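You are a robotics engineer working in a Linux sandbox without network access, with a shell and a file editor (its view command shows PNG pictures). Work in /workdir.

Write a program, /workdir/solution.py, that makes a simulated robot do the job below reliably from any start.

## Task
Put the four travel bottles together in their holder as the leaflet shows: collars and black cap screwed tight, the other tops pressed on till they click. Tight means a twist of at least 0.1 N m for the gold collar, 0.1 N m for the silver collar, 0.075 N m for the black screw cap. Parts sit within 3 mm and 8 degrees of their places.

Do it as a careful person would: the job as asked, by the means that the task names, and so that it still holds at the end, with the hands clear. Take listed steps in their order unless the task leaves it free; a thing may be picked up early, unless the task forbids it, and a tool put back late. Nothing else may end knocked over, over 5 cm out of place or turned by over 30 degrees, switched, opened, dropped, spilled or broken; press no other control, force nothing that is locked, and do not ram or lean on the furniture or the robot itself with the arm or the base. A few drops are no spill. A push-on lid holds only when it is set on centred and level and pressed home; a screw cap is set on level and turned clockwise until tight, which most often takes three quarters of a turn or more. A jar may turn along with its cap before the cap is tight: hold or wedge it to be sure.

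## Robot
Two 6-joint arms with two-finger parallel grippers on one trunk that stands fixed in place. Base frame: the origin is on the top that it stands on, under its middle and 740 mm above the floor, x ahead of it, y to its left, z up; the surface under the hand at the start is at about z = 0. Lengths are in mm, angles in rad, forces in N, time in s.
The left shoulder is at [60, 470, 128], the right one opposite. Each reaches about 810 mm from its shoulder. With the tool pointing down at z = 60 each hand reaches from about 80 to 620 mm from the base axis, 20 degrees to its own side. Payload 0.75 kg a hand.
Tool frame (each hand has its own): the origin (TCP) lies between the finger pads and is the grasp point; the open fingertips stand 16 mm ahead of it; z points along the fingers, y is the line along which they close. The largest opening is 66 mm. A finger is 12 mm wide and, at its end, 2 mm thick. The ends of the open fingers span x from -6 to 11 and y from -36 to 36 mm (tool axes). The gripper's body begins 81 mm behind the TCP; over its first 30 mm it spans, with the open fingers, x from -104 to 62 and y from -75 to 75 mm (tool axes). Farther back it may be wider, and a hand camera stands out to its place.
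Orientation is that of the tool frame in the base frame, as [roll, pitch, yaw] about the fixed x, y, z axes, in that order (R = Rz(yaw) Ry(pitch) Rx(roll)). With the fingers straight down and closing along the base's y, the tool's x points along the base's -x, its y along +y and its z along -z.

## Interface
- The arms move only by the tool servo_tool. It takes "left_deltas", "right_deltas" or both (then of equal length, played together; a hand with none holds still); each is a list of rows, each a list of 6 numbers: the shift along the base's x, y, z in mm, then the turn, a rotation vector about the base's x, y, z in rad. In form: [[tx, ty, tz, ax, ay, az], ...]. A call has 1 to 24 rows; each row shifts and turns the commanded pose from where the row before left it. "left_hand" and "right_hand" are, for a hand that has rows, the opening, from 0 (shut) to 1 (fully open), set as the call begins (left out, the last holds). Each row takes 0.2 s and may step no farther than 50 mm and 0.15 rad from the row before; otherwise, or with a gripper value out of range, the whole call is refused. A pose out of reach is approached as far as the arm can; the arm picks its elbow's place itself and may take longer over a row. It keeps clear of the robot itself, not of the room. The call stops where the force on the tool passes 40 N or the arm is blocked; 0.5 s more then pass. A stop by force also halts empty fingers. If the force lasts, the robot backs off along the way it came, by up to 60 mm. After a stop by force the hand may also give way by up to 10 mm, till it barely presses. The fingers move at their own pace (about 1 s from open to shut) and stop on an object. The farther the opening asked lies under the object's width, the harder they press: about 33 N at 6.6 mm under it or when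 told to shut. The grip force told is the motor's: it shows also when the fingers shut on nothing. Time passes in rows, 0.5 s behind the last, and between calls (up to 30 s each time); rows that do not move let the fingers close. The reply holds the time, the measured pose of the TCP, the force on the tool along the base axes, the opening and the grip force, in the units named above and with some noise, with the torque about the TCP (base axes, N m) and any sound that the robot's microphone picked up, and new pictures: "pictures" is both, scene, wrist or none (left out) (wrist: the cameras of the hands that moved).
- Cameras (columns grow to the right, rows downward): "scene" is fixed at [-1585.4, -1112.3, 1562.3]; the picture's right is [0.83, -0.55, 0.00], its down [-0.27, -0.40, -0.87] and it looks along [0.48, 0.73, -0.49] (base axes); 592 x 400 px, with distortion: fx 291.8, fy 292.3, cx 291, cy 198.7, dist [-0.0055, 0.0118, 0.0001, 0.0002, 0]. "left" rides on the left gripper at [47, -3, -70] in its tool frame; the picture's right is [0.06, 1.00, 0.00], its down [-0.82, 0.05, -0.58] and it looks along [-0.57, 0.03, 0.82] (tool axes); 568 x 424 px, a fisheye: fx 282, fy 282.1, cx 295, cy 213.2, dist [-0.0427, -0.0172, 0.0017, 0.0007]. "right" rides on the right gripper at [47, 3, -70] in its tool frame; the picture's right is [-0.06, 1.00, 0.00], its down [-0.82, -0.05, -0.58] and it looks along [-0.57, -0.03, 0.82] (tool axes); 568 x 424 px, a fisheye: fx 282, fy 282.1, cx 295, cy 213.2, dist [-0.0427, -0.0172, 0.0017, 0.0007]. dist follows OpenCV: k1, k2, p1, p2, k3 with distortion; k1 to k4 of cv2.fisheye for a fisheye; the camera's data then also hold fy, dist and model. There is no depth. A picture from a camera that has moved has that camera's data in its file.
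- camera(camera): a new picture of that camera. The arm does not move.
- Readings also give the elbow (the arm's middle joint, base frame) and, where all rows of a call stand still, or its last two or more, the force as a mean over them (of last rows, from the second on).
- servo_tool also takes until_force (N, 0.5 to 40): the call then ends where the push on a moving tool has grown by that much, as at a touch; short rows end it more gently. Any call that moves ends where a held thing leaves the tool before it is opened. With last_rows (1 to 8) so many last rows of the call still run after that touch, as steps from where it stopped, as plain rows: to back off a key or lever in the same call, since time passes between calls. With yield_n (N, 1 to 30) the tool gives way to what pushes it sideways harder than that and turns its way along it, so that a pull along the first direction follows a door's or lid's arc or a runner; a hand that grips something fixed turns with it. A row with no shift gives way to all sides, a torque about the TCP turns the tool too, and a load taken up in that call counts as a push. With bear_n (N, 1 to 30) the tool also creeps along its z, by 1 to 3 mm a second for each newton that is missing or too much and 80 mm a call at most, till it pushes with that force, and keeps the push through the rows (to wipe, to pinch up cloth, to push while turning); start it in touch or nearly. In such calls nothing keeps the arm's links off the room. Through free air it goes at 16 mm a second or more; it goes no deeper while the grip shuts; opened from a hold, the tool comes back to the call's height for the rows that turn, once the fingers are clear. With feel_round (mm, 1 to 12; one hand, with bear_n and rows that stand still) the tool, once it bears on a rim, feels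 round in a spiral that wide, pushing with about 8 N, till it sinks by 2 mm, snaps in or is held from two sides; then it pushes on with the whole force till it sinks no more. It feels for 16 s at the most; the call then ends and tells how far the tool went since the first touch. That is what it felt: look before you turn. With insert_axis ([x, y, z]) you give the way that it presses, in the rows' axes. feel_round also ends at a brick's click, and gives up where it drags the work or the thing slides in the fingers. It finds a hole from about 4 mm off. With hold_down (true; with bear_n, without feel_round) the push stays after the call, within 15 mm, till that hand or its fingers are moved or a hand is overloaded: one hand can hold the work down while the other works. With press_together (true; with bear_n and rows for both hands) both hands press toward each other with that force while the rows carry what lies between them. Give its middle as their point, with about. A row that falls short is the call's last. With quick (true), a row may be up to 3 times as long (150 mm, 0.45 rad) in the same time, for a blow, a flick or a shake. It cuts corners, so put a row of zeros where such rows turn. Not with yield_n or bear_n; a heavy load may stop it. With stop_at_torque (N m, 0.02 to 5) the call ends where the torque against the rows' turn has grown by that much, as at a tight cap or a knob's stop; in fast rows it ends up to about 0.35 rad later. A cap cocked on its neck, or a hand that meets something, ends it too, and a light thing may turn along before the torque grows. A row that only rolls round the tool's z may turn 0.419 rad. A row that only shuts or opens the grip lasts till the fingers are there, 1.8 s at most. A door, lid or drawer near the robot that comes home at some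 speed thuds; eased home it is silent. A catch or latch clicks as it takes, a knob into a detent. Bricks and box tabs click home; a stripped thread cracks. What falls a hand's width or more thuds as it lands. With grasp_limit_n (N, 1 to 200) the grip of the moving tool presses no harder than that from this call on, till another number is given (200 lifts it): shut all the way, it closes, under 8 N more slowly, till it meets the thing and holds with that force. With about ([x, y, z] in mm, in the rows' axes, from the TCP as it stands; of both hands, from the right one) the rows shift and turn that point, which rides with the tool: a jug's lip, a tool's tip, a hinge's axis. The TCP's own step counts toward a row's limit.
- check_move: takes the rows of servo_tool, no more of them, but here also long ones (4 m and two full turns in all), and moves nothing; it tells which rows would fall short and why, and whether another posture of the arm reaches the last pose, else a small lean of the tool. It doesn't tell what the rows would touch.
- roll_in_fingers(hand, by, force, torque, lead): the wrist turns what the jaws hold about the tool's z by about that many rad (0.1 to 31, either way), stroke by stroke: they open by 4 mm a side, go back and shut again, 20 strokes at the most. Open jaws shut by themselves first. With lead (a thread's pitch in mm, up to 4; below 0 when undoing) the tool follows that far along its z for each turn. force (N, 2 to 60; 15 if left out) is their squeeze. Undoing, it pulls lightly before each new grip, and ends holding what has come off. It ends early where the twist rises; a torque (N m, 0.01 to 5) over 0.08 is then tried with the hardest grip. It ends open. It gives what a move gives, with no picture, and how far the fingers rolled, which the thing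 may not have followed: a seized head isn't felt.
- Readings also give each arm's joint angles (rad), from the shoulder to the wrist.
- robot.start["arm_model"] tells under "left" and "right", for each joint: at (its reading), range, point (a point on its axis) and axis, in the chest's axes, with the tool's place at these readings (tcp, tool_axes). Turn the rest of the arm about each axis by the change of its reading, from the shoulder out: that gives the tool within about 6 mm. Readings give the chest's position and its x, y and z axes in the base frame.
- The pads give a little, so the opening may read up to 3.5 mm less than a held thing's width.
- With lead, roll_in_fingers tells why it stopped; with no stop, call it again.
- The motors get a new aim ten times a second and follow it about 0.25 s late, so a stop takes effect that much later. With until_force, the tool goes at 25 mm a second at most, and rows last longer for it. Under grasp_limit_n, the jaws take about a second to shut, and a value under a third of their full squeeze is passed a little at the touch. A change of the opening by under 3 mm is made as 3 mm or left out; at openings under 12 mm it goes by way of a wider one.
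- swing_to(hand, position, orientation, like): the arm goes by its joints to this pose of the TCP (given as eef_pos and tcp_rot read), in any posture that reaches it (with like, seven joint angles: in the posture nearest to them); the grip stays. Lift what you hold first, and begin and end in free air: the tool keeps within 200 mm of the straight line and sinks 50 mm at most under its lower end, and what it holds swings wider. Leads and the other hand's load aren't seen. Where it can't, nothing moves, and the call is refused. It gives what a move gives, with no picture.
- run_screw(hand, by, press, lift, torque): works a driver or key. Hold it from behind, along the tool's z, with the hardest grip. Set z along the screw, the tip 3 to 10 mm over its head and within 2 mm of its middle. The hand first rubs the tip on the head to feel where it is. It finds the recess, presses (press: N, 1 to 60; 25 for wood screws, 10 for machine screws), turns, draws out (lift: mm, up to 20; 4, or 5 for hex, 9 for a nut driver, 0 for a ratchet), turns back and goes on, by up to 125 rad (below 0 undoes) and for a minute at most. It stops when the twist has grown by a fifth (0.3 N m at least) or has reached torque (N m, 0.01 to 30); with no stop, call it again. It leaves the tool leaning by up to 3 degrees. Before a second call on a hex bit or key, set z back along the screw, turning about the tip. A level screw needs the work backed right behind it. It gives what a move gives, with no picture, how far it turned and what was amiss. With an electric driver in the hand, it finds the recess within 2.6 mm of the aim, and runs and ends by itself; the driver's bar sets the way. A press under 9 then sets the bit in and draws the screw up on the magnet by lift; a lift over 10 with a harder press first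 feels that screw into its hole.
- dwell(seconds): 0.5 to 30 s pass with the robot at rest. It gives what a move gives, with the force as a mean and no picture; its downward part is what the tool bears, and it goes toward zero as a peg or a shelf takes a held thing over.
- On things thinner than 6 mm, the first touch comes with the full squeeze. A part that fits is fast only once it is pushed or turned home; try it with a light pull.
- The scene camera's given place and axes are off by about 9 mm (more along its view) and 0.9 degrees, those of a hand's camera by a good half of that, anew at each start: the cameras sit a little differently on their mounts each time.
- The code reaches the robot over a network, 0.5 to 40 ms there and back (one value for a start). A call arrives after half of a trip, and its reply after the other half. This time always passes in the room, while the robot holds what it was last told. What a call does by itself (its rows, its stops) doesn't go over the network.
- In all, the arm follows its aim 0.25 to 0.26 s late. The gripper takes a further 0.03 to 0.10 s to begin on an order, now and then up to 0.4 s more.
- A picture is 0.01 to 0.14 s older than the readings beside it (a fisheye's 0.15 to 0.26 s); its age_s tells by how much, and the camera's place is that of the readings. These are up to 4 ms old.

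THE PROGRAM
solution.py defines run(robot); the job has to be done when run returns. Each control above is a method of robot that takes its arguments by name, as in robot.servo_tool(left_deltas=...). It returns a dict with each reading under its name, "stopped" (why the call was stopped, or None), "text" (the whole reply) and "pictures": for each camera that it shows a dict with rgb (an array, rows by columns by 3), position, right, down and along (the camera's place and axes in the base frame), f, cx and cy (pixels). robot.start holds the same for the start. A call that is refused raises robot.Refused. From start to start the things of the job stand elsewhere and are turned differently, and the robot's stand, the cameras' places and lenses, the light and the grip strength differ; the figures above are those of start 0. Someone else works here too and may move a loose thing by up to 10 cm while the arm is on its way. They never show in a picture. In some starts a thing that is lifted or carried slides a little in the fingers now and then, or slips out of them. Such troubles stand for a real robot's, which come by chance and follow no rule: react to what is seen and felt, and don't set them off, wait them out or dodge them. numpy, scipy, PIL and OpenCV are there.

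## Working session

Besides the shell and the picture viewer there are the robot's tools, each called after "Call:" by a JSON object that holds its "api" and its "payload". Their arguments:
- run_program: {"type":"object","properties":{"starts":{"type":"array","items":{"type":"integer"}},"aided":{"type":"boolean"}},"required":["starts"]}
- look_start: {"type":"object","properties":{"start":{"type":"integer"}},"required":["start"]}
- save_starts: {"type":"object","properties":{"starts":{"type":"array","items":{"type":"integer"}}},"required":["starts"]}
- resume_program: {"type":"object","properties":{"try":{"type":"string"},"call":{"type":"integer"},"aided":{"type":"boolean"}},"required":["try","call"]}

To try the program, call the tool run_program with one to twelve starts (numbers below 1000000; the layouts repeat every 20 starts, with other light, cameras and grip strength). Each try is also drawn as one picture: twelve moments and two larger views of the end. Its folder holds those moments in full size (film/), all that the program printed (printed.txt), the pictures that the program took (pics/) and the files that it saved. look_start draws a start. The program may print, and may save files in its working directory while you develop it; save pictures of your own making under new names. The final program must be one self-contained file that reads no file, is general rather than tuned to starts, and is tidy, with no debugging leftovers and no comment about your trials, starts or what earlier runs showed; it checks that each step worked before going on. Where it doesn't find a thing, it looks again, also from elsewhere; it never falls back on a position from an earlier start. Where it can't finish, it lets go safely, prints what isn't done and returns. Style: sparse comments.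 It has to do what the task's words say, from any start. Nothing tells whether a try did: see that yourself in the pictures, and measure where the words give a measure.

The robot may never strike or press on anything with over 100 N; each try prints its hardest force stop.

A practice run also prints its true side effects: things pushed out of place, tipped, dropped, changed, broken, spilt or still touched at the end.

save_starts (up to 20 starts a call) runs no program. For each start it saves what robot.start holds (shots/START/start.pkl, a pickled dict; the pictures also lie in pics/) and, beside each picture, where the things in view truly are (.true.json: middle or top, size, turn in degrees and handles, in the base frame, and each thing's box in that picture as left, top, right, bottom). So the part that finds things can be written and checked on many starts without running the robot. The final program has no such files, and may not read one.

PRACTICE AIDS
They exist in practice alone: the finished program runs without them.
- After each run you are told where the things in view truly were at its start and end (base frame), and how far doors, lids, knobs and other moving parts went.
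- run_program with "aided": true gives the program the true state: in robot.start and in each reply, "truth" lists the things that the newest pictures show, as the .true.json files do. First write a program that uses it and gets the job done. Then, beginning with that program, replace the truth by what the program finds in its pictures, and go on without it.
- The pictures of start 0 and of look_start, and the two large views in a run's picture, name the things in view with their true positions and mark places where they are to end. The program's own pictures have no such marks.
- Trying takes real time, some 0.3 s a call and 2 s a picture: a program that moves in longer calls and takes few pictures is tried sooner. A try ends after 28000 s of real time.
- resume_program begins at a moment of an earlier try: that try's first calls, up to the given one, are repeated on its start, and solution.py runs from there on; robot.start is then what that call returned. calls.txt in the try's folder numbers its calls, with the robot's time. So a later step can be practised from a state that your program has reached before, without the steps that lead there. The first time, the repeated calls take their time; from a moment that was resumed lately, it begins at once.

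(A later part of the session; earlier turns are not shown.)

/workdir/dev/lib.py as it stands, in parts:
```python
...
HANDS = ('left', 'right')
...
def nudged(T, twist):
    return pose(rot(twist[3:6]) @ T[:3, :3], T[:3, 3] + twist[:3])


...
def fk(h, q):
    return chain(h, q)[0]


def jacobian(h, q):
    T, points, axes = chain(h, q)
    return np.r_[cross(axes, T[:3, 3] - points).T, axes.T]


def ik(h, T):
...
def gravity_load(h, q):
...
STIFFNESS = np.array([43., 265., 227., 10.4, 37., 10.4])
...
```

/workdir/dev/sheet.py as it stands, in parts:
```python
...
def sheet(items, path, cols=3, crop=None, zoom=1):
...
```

Call:
{"api": "run_program", "payload": {"starts": [0,1,2,3,4,5,6,7,8,9], "aided": true}}

```text
start 0: the program ran to its end; ended at 51 s after 19 calls; force stops 0; side effects: none; picture: runs/007_start0/film.png
truly, at the start (base frame, mm): spray bottle middle [425.0, -16.0, 37.0], turned 166.0 degrees; dropper bottle middle [235.0, 13.0, 34.0], turned 124.0 degrees; roller bottle middle [357.0, -87.0, 37.0], turned -92.0 degrees; dabber bottle middle [369.0, 64.0, 27.0], turned -19.0 degrees; spray pump middle [350.0, -303.0, 51.0], turned -90.0 degrees; pipette middle [350.0, -348.0, 49.0], turned -90.0 degrees; gold collar middle [553.0, -352.0, 7.0], turned 139.0 degrees; spray head middle [127.0, -56.0, 7.0], turned -122.0 degrees; blue cap middle [403.0, -427.0, 17.0], turned 68.0 degrees; silver collar middle [383.0, 147.0, 7.0], turned -143.0 degrees; red bulb middle [427.0, -186.0, 9.0], turned -10.0 degrees; roller ball middle [455.0, -284.0, 7.0], turned -92.0 degrees; black screw cap middle [347.0, -191.0, 11.0], turned -135.0 degrees; glass stopper middle [350.0, -438.0, 64.0], turned -90.0 degrees; bottle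 leaflet middle [599.0, -80.0, 133.0], turned -90.0 degrees
truly, at the end (base frame, mm): spray bottle middle [425.0, -16.0, 37.0], turned 166.0 degrees; dropper bottle middle [235.0, 13.0, 34.0], turned 124.0 degrees; roller bottle middle [357.0, -87.0, 37.0], turned -92.0 degrees; dabber bottle middle [369.0, 64.0, 27.0], turned -19.0 degrees; spray pump middle [350.0, -303.0, 51.0], turned -90.0 degrees; pipette middle [350.0, -348.0, 49.0], turned -90.0 degrees; spray head middle [127.0, -56.0, 7.0], turned -122.0 degrees; blue cap middle [403.0, -427.0, 17.0], turned 68.0 degrees; silver collar middle [383.0, 147.0, 7.0], turned -143.0 degrees; red bulb middle [427.0, -186.0, 9.0], turned -10.0 degrees; roller ball middle [455.0, -284.0, 7.0], turned -92.0 degrees; black screw cap middle [347.0, -191.0, 11.0], turned -135.0 degrees

start 1: the program ran to its end; ended at 51 s after 19 calls; force stops 0; side effects: none; picture: runs/007_start1/film.png
truly, at the start (base frame, mm): spray bottle middle [237.0, 236.0, 37.0], turned 9.0 degrees; dropper bottle middle [324.0, 422.0, 34.0], turned 172.0 degrees; roller bottle middle [450.0, 288.0, 37.0], turned -4.0 degrees; dabber bottle middle [144.0, -2.0, 27.0], turned 150.0 degrees; spray pump middle [350.0, -153.0, 51.0], turned -90.0 degrees; pipette middle [350.0, -198.0, 49.0], turned -90.0 degrees; gold collar middle [129.0, 94.0, 7.0], turned -98.0 degrees; blue cap middle [359.0, 56.0, 17.0], turned -77.0 degrees; silver collar middle [436.0, -53.0, 7.0], turned -11.0 degrees; red bulb middle [295.0, 356.0, 9.0], turned 115.0 degrees; roller ball middle [259.0, -166.0, 7.0], turned 84.0 degrees; black screw cap middle [125.0, -336.0, 11.0], turned -167.0 degrees; glass stopper middle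 [350.0, -288.0, 64.0], turned -90.0 degrees; bottle leaflet middle [603.0, -15.0, 133.0], turned -89.0 degrees; perfume box middle [670.0, -340.0, 63.0], turned -89.0 degrees
truly, at the end (base frame, mm): spray bottle middle [237.0, 236.0, 37.0], turned 9.0 degrees; roller bottle middle [450.0, 288.0, 37.0], turned -4.0 degrees; spray pump middle [350.0, -153.0, 51.0], turned -90.0 degrees; pipette middle [350.0, -198.0, 49.0], turned -90.0 degrees; gold collar middle [129.0, 94.0, 7.0], turned -98.0 degrees; spray head middle [65.0, -132.0, 7.0], turned -83.0 degrees; blue cap middle [359.0, 56.0, 17.0], turned -77.0 degrees; silver collar middle [436.0, -53.0, 7.0], turned -11.0 degrees; roller ball middle [259.0, -166.0, 7.0], turned 84.0 degrees; black screw cap middle [125.0, -336.0, 11.0], turned -167.0 degrees; glass stopper middle [350.0, -288.0, 64.0], turned -90.0 degrees

start 2: the program ran to its end; ended at 50 s after 19 calls; force stops 0; side effects: none; picture: runs/007_start2/film.png
truly, at the start (base frame, mm): spray bottle middle [124.0, 193.0, 37.0], turned 160.0 degrees; dropper bottle middle [123.0, -6.0, 34.0], turned 22.0 degrees; roller bottle middle [375.0, 295.0, 37.0], turned 6.0 degrees; dabber bottle middle [279.0, 296.0, 27.0], turned 120.0 degrees; spray pump middle [300.0, -203.0, 51.0], turned -90.0 degrees; pipette middle [300.0, -248.0, 49.0], turned -90.0 degrees; gold collar middle [227.0, -419.0, 7.0], turned 127.0 degrees; spray head middle [265.0, -333.0, 7.0], turned -33.0 degrees; blue cap middle [176.0, -305.0, 17.0], turned -57.0 degrees; silver collar middle [373.0, 25.0, 7.0], turned 80.0 degrees; red bulb middle [368.0, 104.0, 9.0], turned -15.0 degrees; roller ball middle [173.0, -77.0, 7.0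], turned -85.0 degrees; black screw cap middle [403.0, -162.0, 11.0], turned -134.0 degrees; glass stopper middle [300.0, -338.0, 64.0], turned -90.0 degrees; bottle leaflet middle [540.0, 95.0, 133.0], turned -93.0 degrees; perfume box middle [620.0, -390.0, 63.0], turned -89.0 degrees
truly, at the end (base frame, mm): spray bottle middle [124.0, 193.0, 37.0], turned 160.0 degrees; dropper bottle middle [123.0, -6.0, 34.0], turned 22.0 degrees; roller bottle middle [375.0, 295.0, 37.0], turned 6.0 degrees; dabber bottle middle [279.0, 296.0, 27.0], turned 120.0 degrees; spray pump middle [300.0, -203.0, 51.0], turned -90.0 degrees; pipette middle [300.0, -248.0, 49.0], turned -90.0 degrees; gold collar middle [227.0, -419.0, 7.0], turned 127.0 degrees; spray head middle [265.0, -333.0, 7.0], turned -33.0 degrees; blue cap middle [176.0, -305.0, 17.0], turned -57.0 degrees; silver collar middle [373.0, 25.0, 7.0], turned 80.0 degrees; red bulb middle [368.0, 104.0, 9.0], turned -15.0 degrees; black screw cap middle [403.0, -162.0, 11.0], turned -134.0 degrees; glass stopper middle [300.0, -338.0, 64.0], turned -90.0 degrees; perfume box middle [620.0, -468.0, 63.0], turned -92.0 degrees; perfume box middle [620.0, -546.0, 55.0], turned -88.0 degrees

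start 3: the program ran to its end; ended at 50 s after 19 calls; force stops 0; side effects: none; picture: runs/007_start3/film.png
truly, at the start (base frame, mm): spray bottle middle [343.0, 204.0, 37.0], turned 26.0 degrees; dropper bottle middle [235.0, -44.0, 34.0], turned -22.0 degrees; roller bottle middle [508.0, 406.0, 37.0], turned 130.0 degrees; dabber bottle middle [97.0, 148.0, 27.0], turned 44.0 degrees; spray pump middle [350.0, -153.0, 51.0], turned -90.0 degrees; pipette middle [350.0, -198.0, 49.0], turned -90.0 degrees; gold collar middle [448.0, -223.0, 7.0], turned 179.0 degrees; spray head middle [439.0, -22.0, 7.0], turned 18.0 degrees; blue cap middle [240.0, -188.0, 17.0], turned 11.0 degrees; silver collar middle [378.0, 37.0, 7.0], turned 57.0 degrees; red bulb middle [442.0, 397.0, 9.0], turned -149.0 degrees; roller ball middle [414.0, -235.0, 7.0], turned 40.0 degrees; black screw cap middle [382.0, 104.0, 11.0], turned 154.0 degrees; glass stopper middle [350.0, -288.0, 64.0], turned -90.0 degrees; bottle leaflet middle [587.0, 50.0, 133.0], turned -95.0 degrees
truly, at the end (base frame, mm): spray bottle middle [343.0, 204.0, 37.0], turned 26.0 degrees; dropper bottle middle [235.0, -44.0, 34.0], turned -22.0 degrees; dabber bottle middle [97.0, 148.0, 27.0], turned 44.0 degrees; spray pump middle [350.0, -153.0, 51.0], turned -90.0 degrees; pipette middle [350.0, -198.0, 49.0], turned -90.0 degrees; gold collar middle [448.0, -223.0, 7.0], turned 179.0 degrees; spray head middle [439.0, -22.0, 7.0], turned 18.0 degrees; blue cap middle [240.0, -188.0, 17.0], turned 11.0 degrees; silver collar middle [378.0, 37.0, 7.0], turned 57.0 degrees; roller ball middle [414.0, -235.0, 7.0], turned 40.0 degrees; black screw cap middle [382.0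, 104.0, 11.0], turned 154.0 degrees; glass stopper middle [350.0, -288.0, 64.0], turned -90.0 degrees

start 4: the program ran to its end; ended at 49 s after 19 calls; force stops 0; side effects: none; picture: runs/007_start4/film.png
truly, at the start (base frame, mm): spray bottle middle [427.0, 373.0, 37.0], turned 100.0 degrees; dropper bottle middle [392.0, 34.0, 34.0], turned 173.0 degrees; roller bottle middle [237.0, 369.0, 37.0], turned -156.0 degrees; dabber bottle middle [244.0, 248.0, 27.0], turned 168.0 degrees; spray pump middle [350.0, -153.0, 51.0], turned -90.0 degrees; pipette middle [350.0, -198.0, 49.0], turned -90.0 degrees; gold collar middle [169.0, 28.0, 7.0], turned 47.0 degrees; blue cap middle [450.0, -90.0, 17.0], turned -35.0 degrees; silver collar middle [340.0, -42.0, 7.0], turned 28.0 degrees; red bulb middle [409.0, 452.0, 9.0], turned -78.0 degrees; roller ball middle [217.0, -39.0, 7.0], turned 52.0 degrees; black screw cap middle [276.0, -333.0, 11.0], turned -73.0 degrees; glass stopper middle [350.0, -288.0, 64.0], turned -90.0 degrees; bottle leaflet middle [599.0, 70.0, 133.0], turned -90.0 degrees
truly, at the end (base frame, mm): spray bottle middle [427.0, 373.0, 37.0], turned 100.0 degrees; dropper bottle middle [392.0, 34.0, 34.0], turned 173.0 degrees; roller bottle middle [237.0, 369.0, 37.0], turned -156.0 degrees; dabber bottle middle [244.0, 248.0, 27.0], turned 168.0 degrees; spray pump middle [350.0, -153.0, 51.0], turned -90.0 degrees; pipette middle [350.0, -198.0, 49.0], turned -90.0 degrees; gold collar middle [169.0, 28.0, 7.0], turned 47.0 degrees; blue cap middle [450.0, -90.0, 17.0], turned -35.0 degrees; silver collar middle [340.0, -42.0, 7.0], turned 28.0 degrees; roller ball middle [217.0, -39.0, 7.0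], turned 52.0 degrees; black screw cap middle [276.0, -333.0, 11.0], turned -73.0 degrees; glass stopper middle [350.0, -288.0, 64.0], turned -90.0 degrees

start 5: the program ran to its end; ended at 51 s after 19 calls; force stops 0; side effects: none; picture: runs/007_start5/film.png
truly, at the start (base frame, mm): spray bottle middle [395.0, 60.0, 37.0], turned -126.0 degrees; dropper bottle middle [187.0, 201.0, 34.0], turned 22.0 degrees; roller bottle middle [149.0, 330.0, 37.0], turned 144.0 degrees; dabber bottle middle [193.0, 26.0, 27.0], turned -110.0 degrees; spray pump middle [350.0, -253.0, 51.0], turned -90.0 degrees; pipette middle [350.0, -298.0, 49.0], turned -90.0 degrees; gold collar middle [170.0, -27.0, 7.0], turned 89.0 degrees; spray head middle [177.0, -143.0, 7.0], turned -149.0 degrees; blue cap middle [369.0, -156.0, 17.0], turned 167.0 degrees; silver collar middle [306.0, 243.0, 7.0], turned -10.0 degrees; red bulb middle [247.0, 181.0, 9.0], turned -49.0 degrees; roller ball middle [247.0, -352.0, 7.0], turned -45.0 degrees; black screw cap middle [496.0, -345.0, 11.0], turned -32.0 degrees; glass stopper middle [350.0, -388.0, 64.0], turned -90.0 degrees; bottle leaflet middle [573.0, -69.0, 133.0], turned -87.0 degrees
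truly, at the end (base frame, mm): spray bottle middle [395.0, 60.0, 37.0], turned -126.0 degrees; dropper bottle middle [187.0, 201.0, 34.0], turned 22.0 degrees; roller bottle middle [149.0, 330.0, 37.0], turned 144.0 degrees; dabber bottle middle [193.0, 26.0, 27.0], turned -110.0 degrees; spray pump middle [350.0, -253.0, 51.0], turned -90.0 degrees; pipette middle [350.0, -298.0, 49.0], turned -90.0 degrees; gold collar middle [170.0, -27.0, 7.0], turned 89.0 degrees; spray head middle [177.0, -143.0, 7.0], turned -149.0 degrees; blue cap middle [369.0, -156.0, 17.0], turned 167.0 degrees; silver collar middle [306.0, 243.0, 7.0], turned -10.0 degrees; red bulb middle [247.0, 181.0, 9.0], turned -49.0 degrees; roller ball middle [247.0, -352.0, 7.0], turned -45.0 degrees; glass stopper middle [350.0, -388.0, 64.0], turned -90.0 degrees

start 6: the program ran to its end; ended at 50 s after 19 calls; force stops 0; side effects: none; picture: runs/007_start6/film.png
truly, at the start (base frame, mm): spray bottle middle [265.0, 157.0, 37.0], turned -113.0 degrees; dropper bottle middle [86.0, 183.0, 34.0], turned 123.0 degrees; roller bottle middle [304.0, -22.0, 37.0], turned 84.0 degrees; dabber bottle middle [301.0, 44.0, 27.0], turned -1.0 degrees; spray pump middle [300.0, -303.0, 51.0], turned -90.0 degrees; pipette middle [300.0, -348.0, 49.0], turned -90.0 degrees; gold collar middle [344.0, -226.0, 7.0], turned -143.0 degrees; spray head middle [292.0, -94.0, 7.0], turned -52.0 degrees; blue cap middle [167.0, -215.0, 17.0], turned 140.0 degrees; silver collar middle [311.0, 229.0, 7.0], turned 138.0 degrees; red bulb middle [355.0, -67.0, 9.0], turned -129.0 degrees; roller ball middle [174.0, -274.0, 7.0], turned 47.0 degrees; black screw cap middle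 [157.0, -10.0, 11.0], turned -95.0 degrees; glass stopper middle [300.0, -438.0, 64.0], turned -90.0 degrees; bottle leaflet middle [518.0, 14.0, 133.0], turned -86.0 degrees
truly, at the end (base frame, mm): spray bottle middle [265.0, 157.0, 37.0], turned -113.0 degrees; dropper bottle middle [86.0, 183.0, 34.0], turned 123.0 degrees; roller bottle middle [304.0, -22.0, 37.0], turned 84.0 degrees; dabber bottle middle [301.0, 44.0, 27.0], turned -1.0 degrees; spray pump middle [300.0, -303.0, 51.0], turned -90.0 degrees; pipette middle [300.0, -348.0, 49.0], turned -90.0 degrees; gold collar middle [344.0, -226.0, 7.0], turned -143.0 degrees; spray head middle [292.0, -94.0, 7.0], turned -52.0 degrees; blue cap middle [167.0, -215.0, 17.0], turned 140.0 degrees; silver collar middle [311.0, 229.0, 7.0], turned 138.0 degrees; red bulb middle [355.0, -67.0, 9.0], turned -129.0 degrees; roller ball middle [174.0, -274.0, 7.0], turned 47.0 degrees; glass stopper middle [300.0, -438.0, 64.0], turned -90.0 degrees; perfume box middle [620.0, -568.0, 63.0], turned -92.0 degrees; perfume box middle [620.0, -490.0, 63.0], turned -89.0 degrees

start 7: the program ran to its end; ended at 51 s after 19 calls; force stops 0; side effects: none; picture: runs/007_start7/film.png
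truly, at the start (base frame, mm): spray bottle middle [295.0, 356.0, 37.0], turned 131.0 degrees; dropper bottle middle [353.0, 4.0, 34.0], turned -24.0 degrees; roller bottle middle [179.0, 307.0, 37.0], turned -55.0 degrees; dabber bottle middle [239.0, -101.0, 27.0], turned 12.0 degrees; spray pump middle [350.0, -253.0, 51.0], turned -90.0 degrees; pipette middle [350.0, -298.0, 49.0], turned -90.0 degrees; gold collar middle [225.0, -354.0, 7.0], turned 102.0 degrees; spray head middle [392.0, -303.0, 7.0], turned -63.0 degrees; blue cap middle [387.0, -195.0, 17.0], turned 100.0 degrees; silver collar middle [178.0, -95.0, 7.0], turned 170.0 degrees; red bulb middle [239.0, 102.0, 9.0], turned 158.0 degrees; roller ball middle [406.0, -94.0, 7.0], turned -123.0 degrees; black screw cap middle [239.0, -43.0, 11.0], turned 84.0 degrees; glass stopper middle [350.0, -388.0, 64.0], turned -90.0 degrees; bottle leaflet middle [575.0, 5.0, 133.0], turned -83.0 degrees
truly, at the end (base frame, mm): dropper bottle middle [353.0, 4.0, 34.0], turned -24.0 degrees; roller bottle middle [179.0, 307.0, 37.0], turned -55.0 degrees; dabber bottle middle [239.0, -101.0, 27.0], turned 12.0 degrees; spray pump middle [350.0, -253.0, 51.0], turned -90.0 degrees; pipette middle [350.0, -298.0, 49.0], turned -90.0 degrees; gold collar middle [225.0, -354.0, 7.0], turned 102.0 degrees; blue cap middle [387.0, -195.0, 17.0], turned 100.0 degrees; silver collar middle [178.0, -95.0, 7.0], turned 170.0 degrees; red bulb middle [239.0, 102.0, 9.0], turned 158.0 degrees; roller ball middle [406.0, -94.0, 7.0], turned -123.0 degrees; black screw cap middle [239.0, -43.0, 11.0], turned 84.0 degrees

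start 8: the program ran to its end; ended at 50 s after 19 calls; force stops 0; side effects: none; picture: runs/007_start8/film.png
truly, at the start (base frame, mm): spray bottle middle [199.0, 188.0, 37.0], turned -68.0 degrees; dropper bottle middle [181.0, 358.0, 34.0], turned -105.0 degrees; roller bottle middle [237.0, 64.0, 37.0], turned -87.0 degrees; dabber bottle middle [376.0, 214.0, 27.0], turned 151.0 degrees; spray pump middle [350.0, -253.0, 51.0], turned -90.0 degrees; pipette middle [350.0, -298.0, 49.0], turned -90.0 degrees; gold collar middle [355.0, 44.0, 7.0], turned 55.0 degrees; spray head middle [220.0, -126.0, 7.0], turned -124.0 degrees; blue cap middle [259.0, -253.0, 17.0], turned 12.0 degrees; silver collar middle [421.0, 311.0, 7.0], turned 65.0 degrees; red bulb middle [317.0, 166.0, 9.0], turned 34.0 degrees; roller ball middle [222.0, -102.0, 7.0], turned 180.0 degrees; black screw cap middle [183.0, -405.0, 11.0], turned 60.0 degrees; glass stopper middle [350.0, -388.0, 64.0], turned -90.0 degrees; bottle leaflet middle [523.0, -36.0, 133.0], turned -91.0 degrees
truly, at the end (base frame, mm): spray bottle middle [199.0, 188.0, 37.0], turned -68.0 degrees; dropper bottle middle [181.0, 358.0, 34.0], turned -105.0 degrees; roller bottle middle [237.0, 64.0, 37.0], turned -87.0 degrees; dabber bottle middle [376.0, 214.0, 27.0], turned 151.0 degrees; spray pump middle [350.0, -253.0, 51.0], turned -90.0 degrees; pipette middle [350.0, -298.0, 49.0], turned -90.0 degrees; gold collar middle [355.0, 44.0, 7.0], turned 55.0 degrees; spray head middle [220.0, -126.0, 7.0], turned -124.0 degrees; blue cap middle [259.0, -253.0, 17.0], turned 12.0 degrees; silver collar middle [421.0, 311.0, 7.0], turned 65.0 degrees; red bulb middle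 [317.0, 166.0, 9.0], turned 34.0 degrees; roller ball middle [222.0, -102.0, 7.0], turned 180.0 degrees; black screw cap middle [183.0, -405.0, 11.0], turned 60.0 degrees; glass stopper middle [350.0, -388.0, 64.0], turned -90.0 degrees

start 9: the program ran to its end; ended at 51 s after 19 calls; force stops 0; side effects: none; picture: runs/007_start9/film.png
truly, at the start (base frame, mm): spray bottle middle [264.0, 329.0, 37.0], turned -110.0 degrees; dropper bottle middle [364.0, 298.0, 34.0], turned -175.0 degrees; roller bottle middle [413.0, 318.0, 37.0], turned 10.0 degrees; dabber bottle middle [342.0, 232.0, 27.0], turned -107.0 degrees; spray pump middle [350.0, -153.0, 51.0], turned -90.0 degrees; pipette middle [350.0, -198.0, 49.0], turned -90.0 degrees; gold collar middle [53.0, -141.0, 7.0], turned 51.0 degrees; spray head middle [107.0, -185.0, 7.0], turned 35.0 degrees; blue cap middle [369.0, 51.0, 17.0], turned -127.0 degrees; silver collar middle [419.0, 130.0, 7.0], turned -37.0 degrees; red bulb middle [212.0, 227.0, 9.0], turned 33.0 degrees; roller ball middle [441.0, 23.0, 7.0], turned -140.0 degrees; black screw cap middle [277.0, -231.0, 11.0], turned -104.0 degrees; glass stopper middle [350.0, -288.0, 64.0], turned -90.0 degrees; bottle leaflet middle [580.0, 50.0, 133.0], turned -94.0 degrees
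truly, at the end (base frame, mm): spray bottle middle [264.0, 329.0, 37.0], turned -110.0 degrees; dropper bottle middle [364.0, 298.0, 34.0], turned -175.0 degrees; roller bottle middle [413.0, 318.0, 37.0], turned 10.0 degrees; dabber bottle middle [342.0, 232.0, 27.0], turned -107.0 degrees; spray pump middle [350.0, -153.0, 51.0], turned -90.0 degrees; pipette middle [350.0, -198.0, 49.0], turned -90.0 degrees; gold collar middle [53.0, -141.0, 7.0], turned 51.0 degrees; spray head middle [107.0, -185.0, 7.0], turned 35.0 degrees; blue cap middle [369.0, 51.0, 17.0], turned -127.0 degrees; silver collar middle [419.0, 130.0, 7.0], turned -37.0 degrees; red bulb middle [212.0, 227.0, 9.0], turned 33.0 degrees; roller ball middle [441.0, 23.0, 7.0], turned -140.0 degrees; black screw cap middle [277.0, -231.0, 11.0], turned -104.0 degrees; glass stopper middle [350.0, -288.0, 64.0], turned -90.0 degrees
```

```bash
cd /workdir/dev; cat >> sheet.py <<'E'
def calls(run):
    out = []
    with open(f'/workdir/runs/{run}/calls.pkl', 'rb') as f:
        while True:
            try: out.append(pickle.load(f))
            except Exception: break
    return out
def pics(run):
    out = []; last = None
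    for i, (name, k, r) in enumerate(calls(run)):
        if 'time_s' in r: last = r
        for c, p in r.get('pictures', {}).items():
            if c != 'scene': out.append((i, '', c, p, dict(r=r, last=last)))
    return out
E
python - <<'E'
from sheet import *
P=pics('007_start3'); sheet(P[2:],'/tmp/s1.png',cols=4,zoom=.8)
print(calls('007_start3')[3][2]['text'][:1500])
E
head -8 ../runs/007_start3/out.txt
```

```text
time_s: 7.5
left_eef_pos: [226.1, 521.0, 264.3]
left_tcp_rot: [-3.126, 0.007, -2.971]
left_ft_force: [5.4, -1.0, 4.5]
left_mean force: [5.39, -0.77, 4.45]
left_moment: [0.03, 0.04, 0.1]
left_opening: 66.0
left_finger_force: 0.1
left_joint angles: [-0.316, -0.606, 0.0, 1.991, 0.016, 1.752, -0.143]
left_elbow: [-56.1, 431.9, 408.9]
right_eef_pos: [302.5, -18.8, 203.7]
right_tcp_rot: [3.131, 0.256, -2.18]
right_ft_force: [-1.4, -2.1, 0.4]
right_mean force: [-3.92, -7.53, -2.34]
right_moment: [-0.13, 0.03, -0.1]
right_opening: 66.0
right_finger_force: 0.1
right_joint angles: [1.086, 0.361, 0.0, 1.178, -0.023, 1.346, 0.126]
right_elbow: [135.1, -326.9, 387.1]
right joints allow a turn about the tool's z of: [2.793, -3.142]
chest position: [-0.2, 0.1, 127.9]
chest axes: [[1.0, 0.0, 0.0], [0.0, 1.0, 0.0], [0.0, 0.0, 1.0]]
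right (250, -110, 230, 25, 0) [ 0.83 -7.47 -2.48  5.   13.35 -2.84] sag [  0.     7.47   2.48  -5.   -13.35   2.84]
right (300, -20, 210, 55, 15) [ -8.43  11.74   1.62  12.53 -10.54 -11.52] sag [  8.43  -4.27   0.86 -17.53  -2.82  14.37]
right (170, -60, 200, 0, 20) [ 17.56 -17.36  17.46 -30.53  -0.01  18.39] sag [ -9.13  13.09 -16.61  13.    -2.8   -4.02]
right (400, -130, 220, 10, 0) [-22.4   22.41 -25.28  26.     7.28 -13.87] sag [ 13.27  -9.32   8.68 -13.   -10.08   9.85]
right (470, -300, 220, 0, 10) [  2.7  -15.59  18.08   2.48  -8.2   -4.11] sag [ 10.57   6.27  -9.4  -15.47  -1.88  13.95]
right (400, -430, 220, -15, 0) [ -5.11   3.84 -29.2    3.    25.77  -6.91] sag [ 15.68   2.43  19.8  -18.47 -27.65  20.86]
right (260, -380, 220, 0, -5) [ -5.49 -15.87  10.06   1.61  -3.41   3.06] sag [ 21.17  18.31   9.74 -20.08 -24.25  17.8 ]
right (140, -240, 220, 20, -12) [ 11.7    9.52   4.87 -14.61  -7.67  16.2 ] sag [  9.47   8.79   4.88  -5.47 -16.57   1.6 ]
```

View /tmp/s1.png

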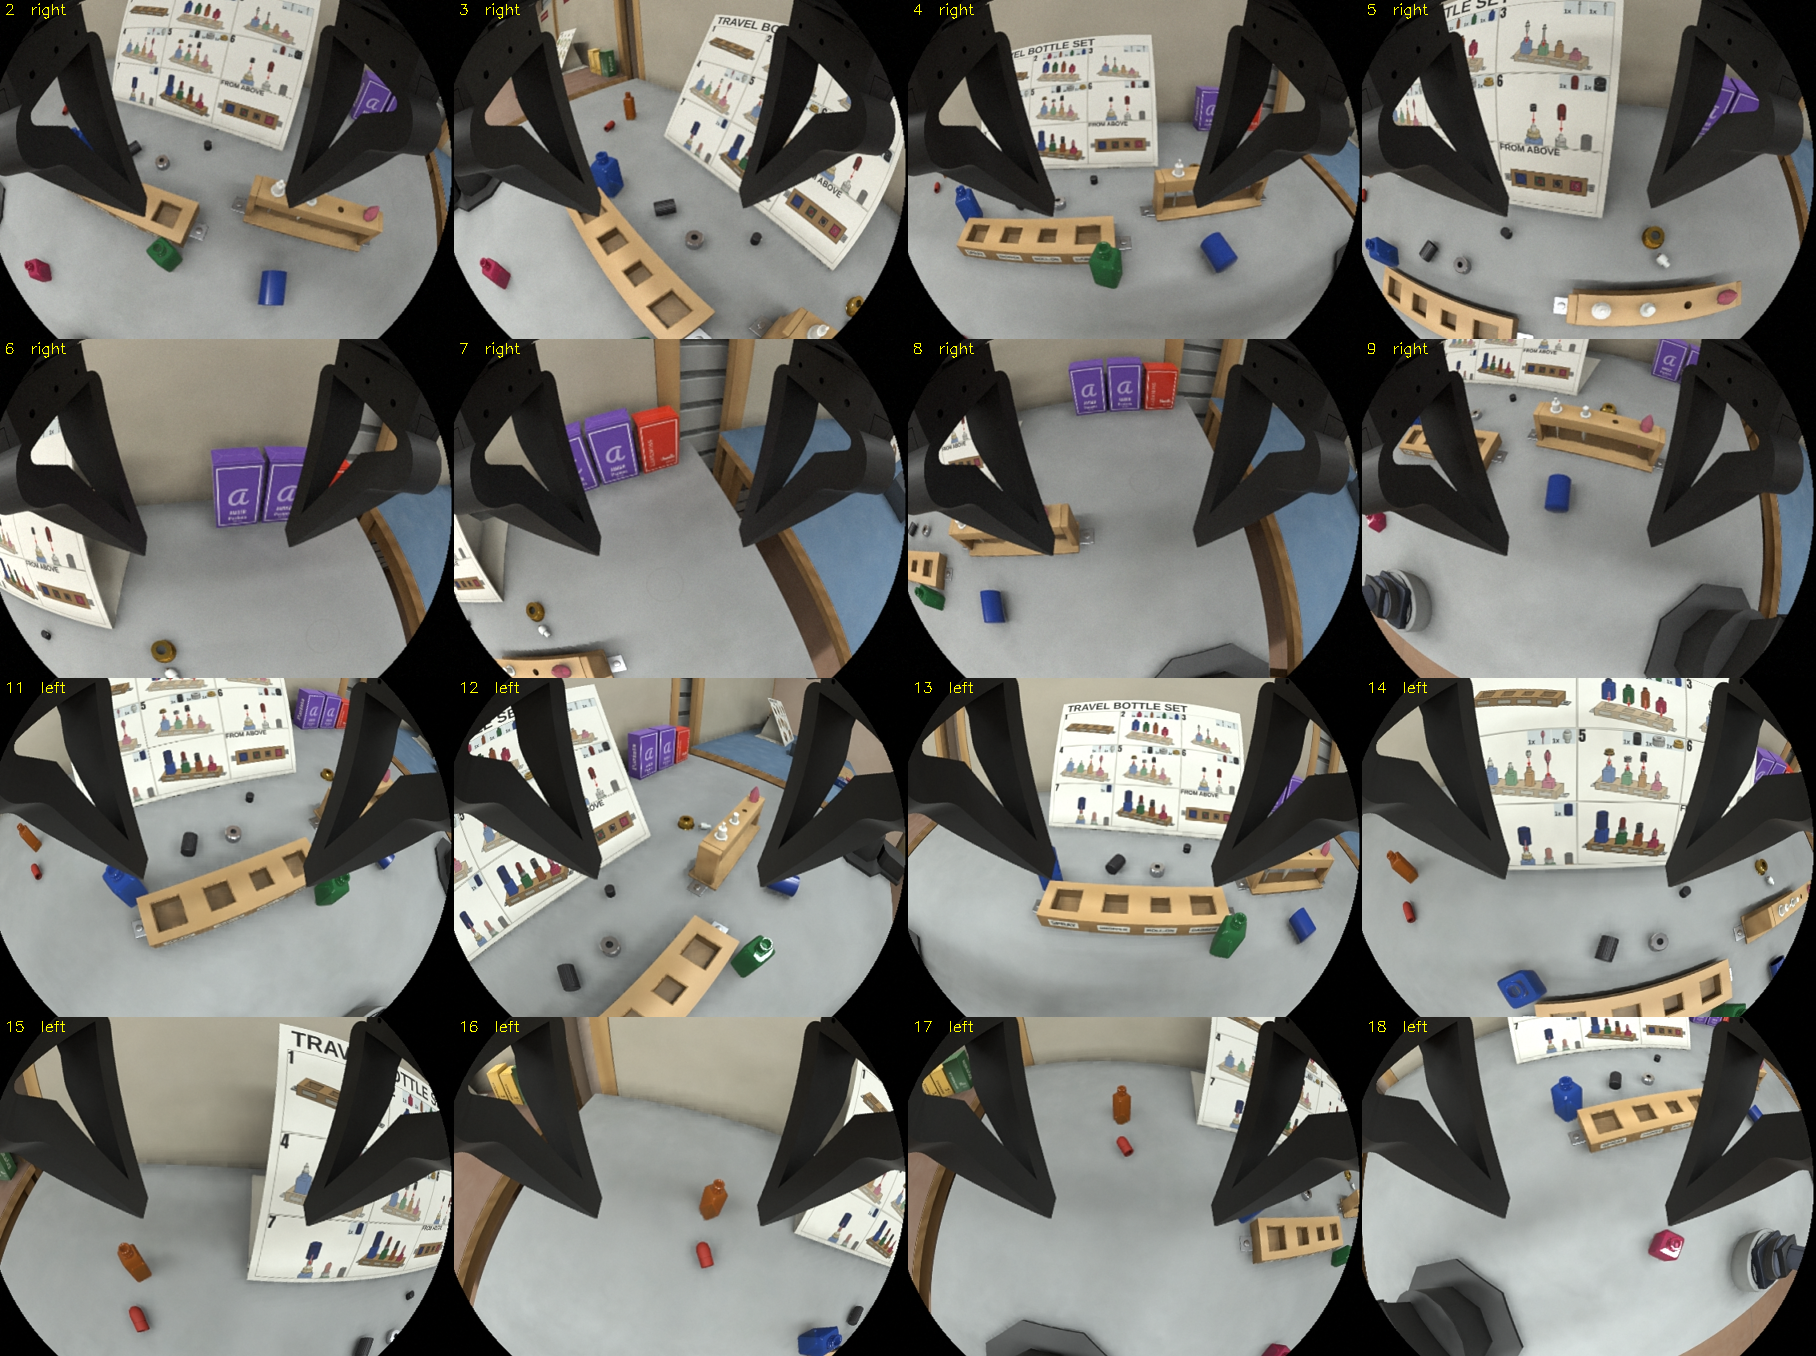

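```bash
cd /workdir/dev; cat > /tmp/a.py <<'E'
import sys; sys.path.insert(0,'/workdir/dev')
from lib import *; from sheet import *
np.set_printoptions(precision=2,suppress=True,linewidth=200)
def J_(r,h): return np.delete(np.array(r[h+'_joint angles'],float),2)
for s in (0,3,5,8):
    C=calls(f'007_start{s}')
    for h in HANDS:
        T=fk(h,J_(C[0][2],h)); D=[]
        for name,k,r in C[1:]:
            if h+'_deltas' in k:
                for row in k[h+'_deltas']: T=nudged(T,np.array(row))
                q=J_(r,h); w=np.r_[np.array(r[h+'_ft_force'])/1e3,r[h+'_moment']]
                D.append((ik(h,T)-q,-jacobian(h,q).T@w,gravity_load(h,q)))
        D=np.array(D); o=[]
        for j in range(6):
            A=np.c_[D[:,1,j]/STIFFNESS[j],np.ones(len(D)),D[:,2,j]/STIFFNESS[j]*(j in(1,2,4))]
            x=np.linalg.lstsq(A,D[:,0,j],rcond=None)[0]; o.append('%.2f %5.1f %5.2f (%.1f/%.1f)'%(x[0],x[1]*1e3,x[2],1e3*(A@x-D[:,0,j]).std(),1e3*D[:,0,j].std()))
        print(s,h[0],' | '.join(o))
print(C[0][2]['left_ft_force'],C[0][2]['left_moment'],C[0][2]['right_ft_force'],C[0][2]['right_moment'])
E
python /tmp/a.py
```

```text
0 l 0.48  11.2  0.00 (9.9/10.4) | -4.52  -0.7 -0.21 (7.8/11.8) | 0.97 160.6 -10.33 (13.1/18.4) | 0.25  -7.9  0.00 (6.0/10.2) | -0.07  -5.6 -0.12 (8.4/9.2) | -0.12   9.2  0.00 (7.1/7.2)
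0 r 0.24   7.8  0.00 (8.6/9.0) | -0.75  -1.7  0.18 (9.3/9.8) | 1.01 226.7 -15.13 (6.7/14.7) | 0.16  -9.1  0.00 (7.2/8.3) | -0.04  -6.1  0.77 (4.6/5.4) | 0.20   6.7  0.00 (7.8/8.0)
3 l 0.31   8.5  0.00 (11.4/11.7) | -2.84   6.4 -0.51 (7.4/9.7) | 0.88 178.6 -12.19 (10.3/17.1) | 0.23  -6.8  0.00 (4.3/8.0) | -0.05  -0.9 -0.03 (8.6/9.2) | -0.87   5.5  0.00 (8.0/10.8)
3 r 0.52  13.2  0.00 (10.8/11.2) | -2.24   1.1 -0.04 (10.1/11.4) | 0.73 306.2 -19.75 (14.0/16.9) | 0.25 -13.4  0.00 (6.1/10.1) | -0.03 -14.3  1.11 (8.7/9.0) | 0.08  10.5  0.00 (9.3/9.4)
5 l 0.20   6.8  0.00 (6.4/6.5) | -3.57   6.3 -0.72 (8.3/10.1) | 0.77 114.7 -7.15 (7.8/12.8) | 0.27  -8.1  0.00 (4.9/8.8) | -0.03  -7.3 -0.52 (6.2/6.4) | 0.03   4.1  0.00 (5.5/5.5)
5 r 0.31   7.3  0.00 (6.9/7.1) | -6.43  18.7 -1.53 (5.3/11.3) | 0.98 104.7 -7.01 (6.2/14.1) | 0.22  -8.6  0.00 (4.6/7.8) | -0.05  -4.4  0.33 (5.1/5.9) | 0.03   5.5  0.00 (7.2/7.2)
8 l 0.35   6.9  0.00 (6.5/7.1) | -5.18   8.3 -0.98 (8.4/13.1) | 1.26 -59.6  3.62 (13.2/21.2) | 0.22  -8.7  0.00 (4.9/7.9) | -0.13   2.3 -1.72 (10.9/13.2) | -0.04   5.6  0.00 (5.7/5.7)
8 r 0.43   6.5  0.00 (6.0/7.5) | -3.80   8.1 -0.82 (7.4/11.6) | 0.70  78.4 -4.39 (7.9/12.2) | 0.19 -10.6  0.00 (7.3/9.2) | -0.01 -13.0 -0.48 (6.6/6.7) | 0.06   4.5  0.00 (5.6/5.6)
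[0.0, 0.3, 0.0] [-0.02, 0.0, 0.01] [-0.2, -0.6, -0.4] [0.0, -0.03, 0.0]
```

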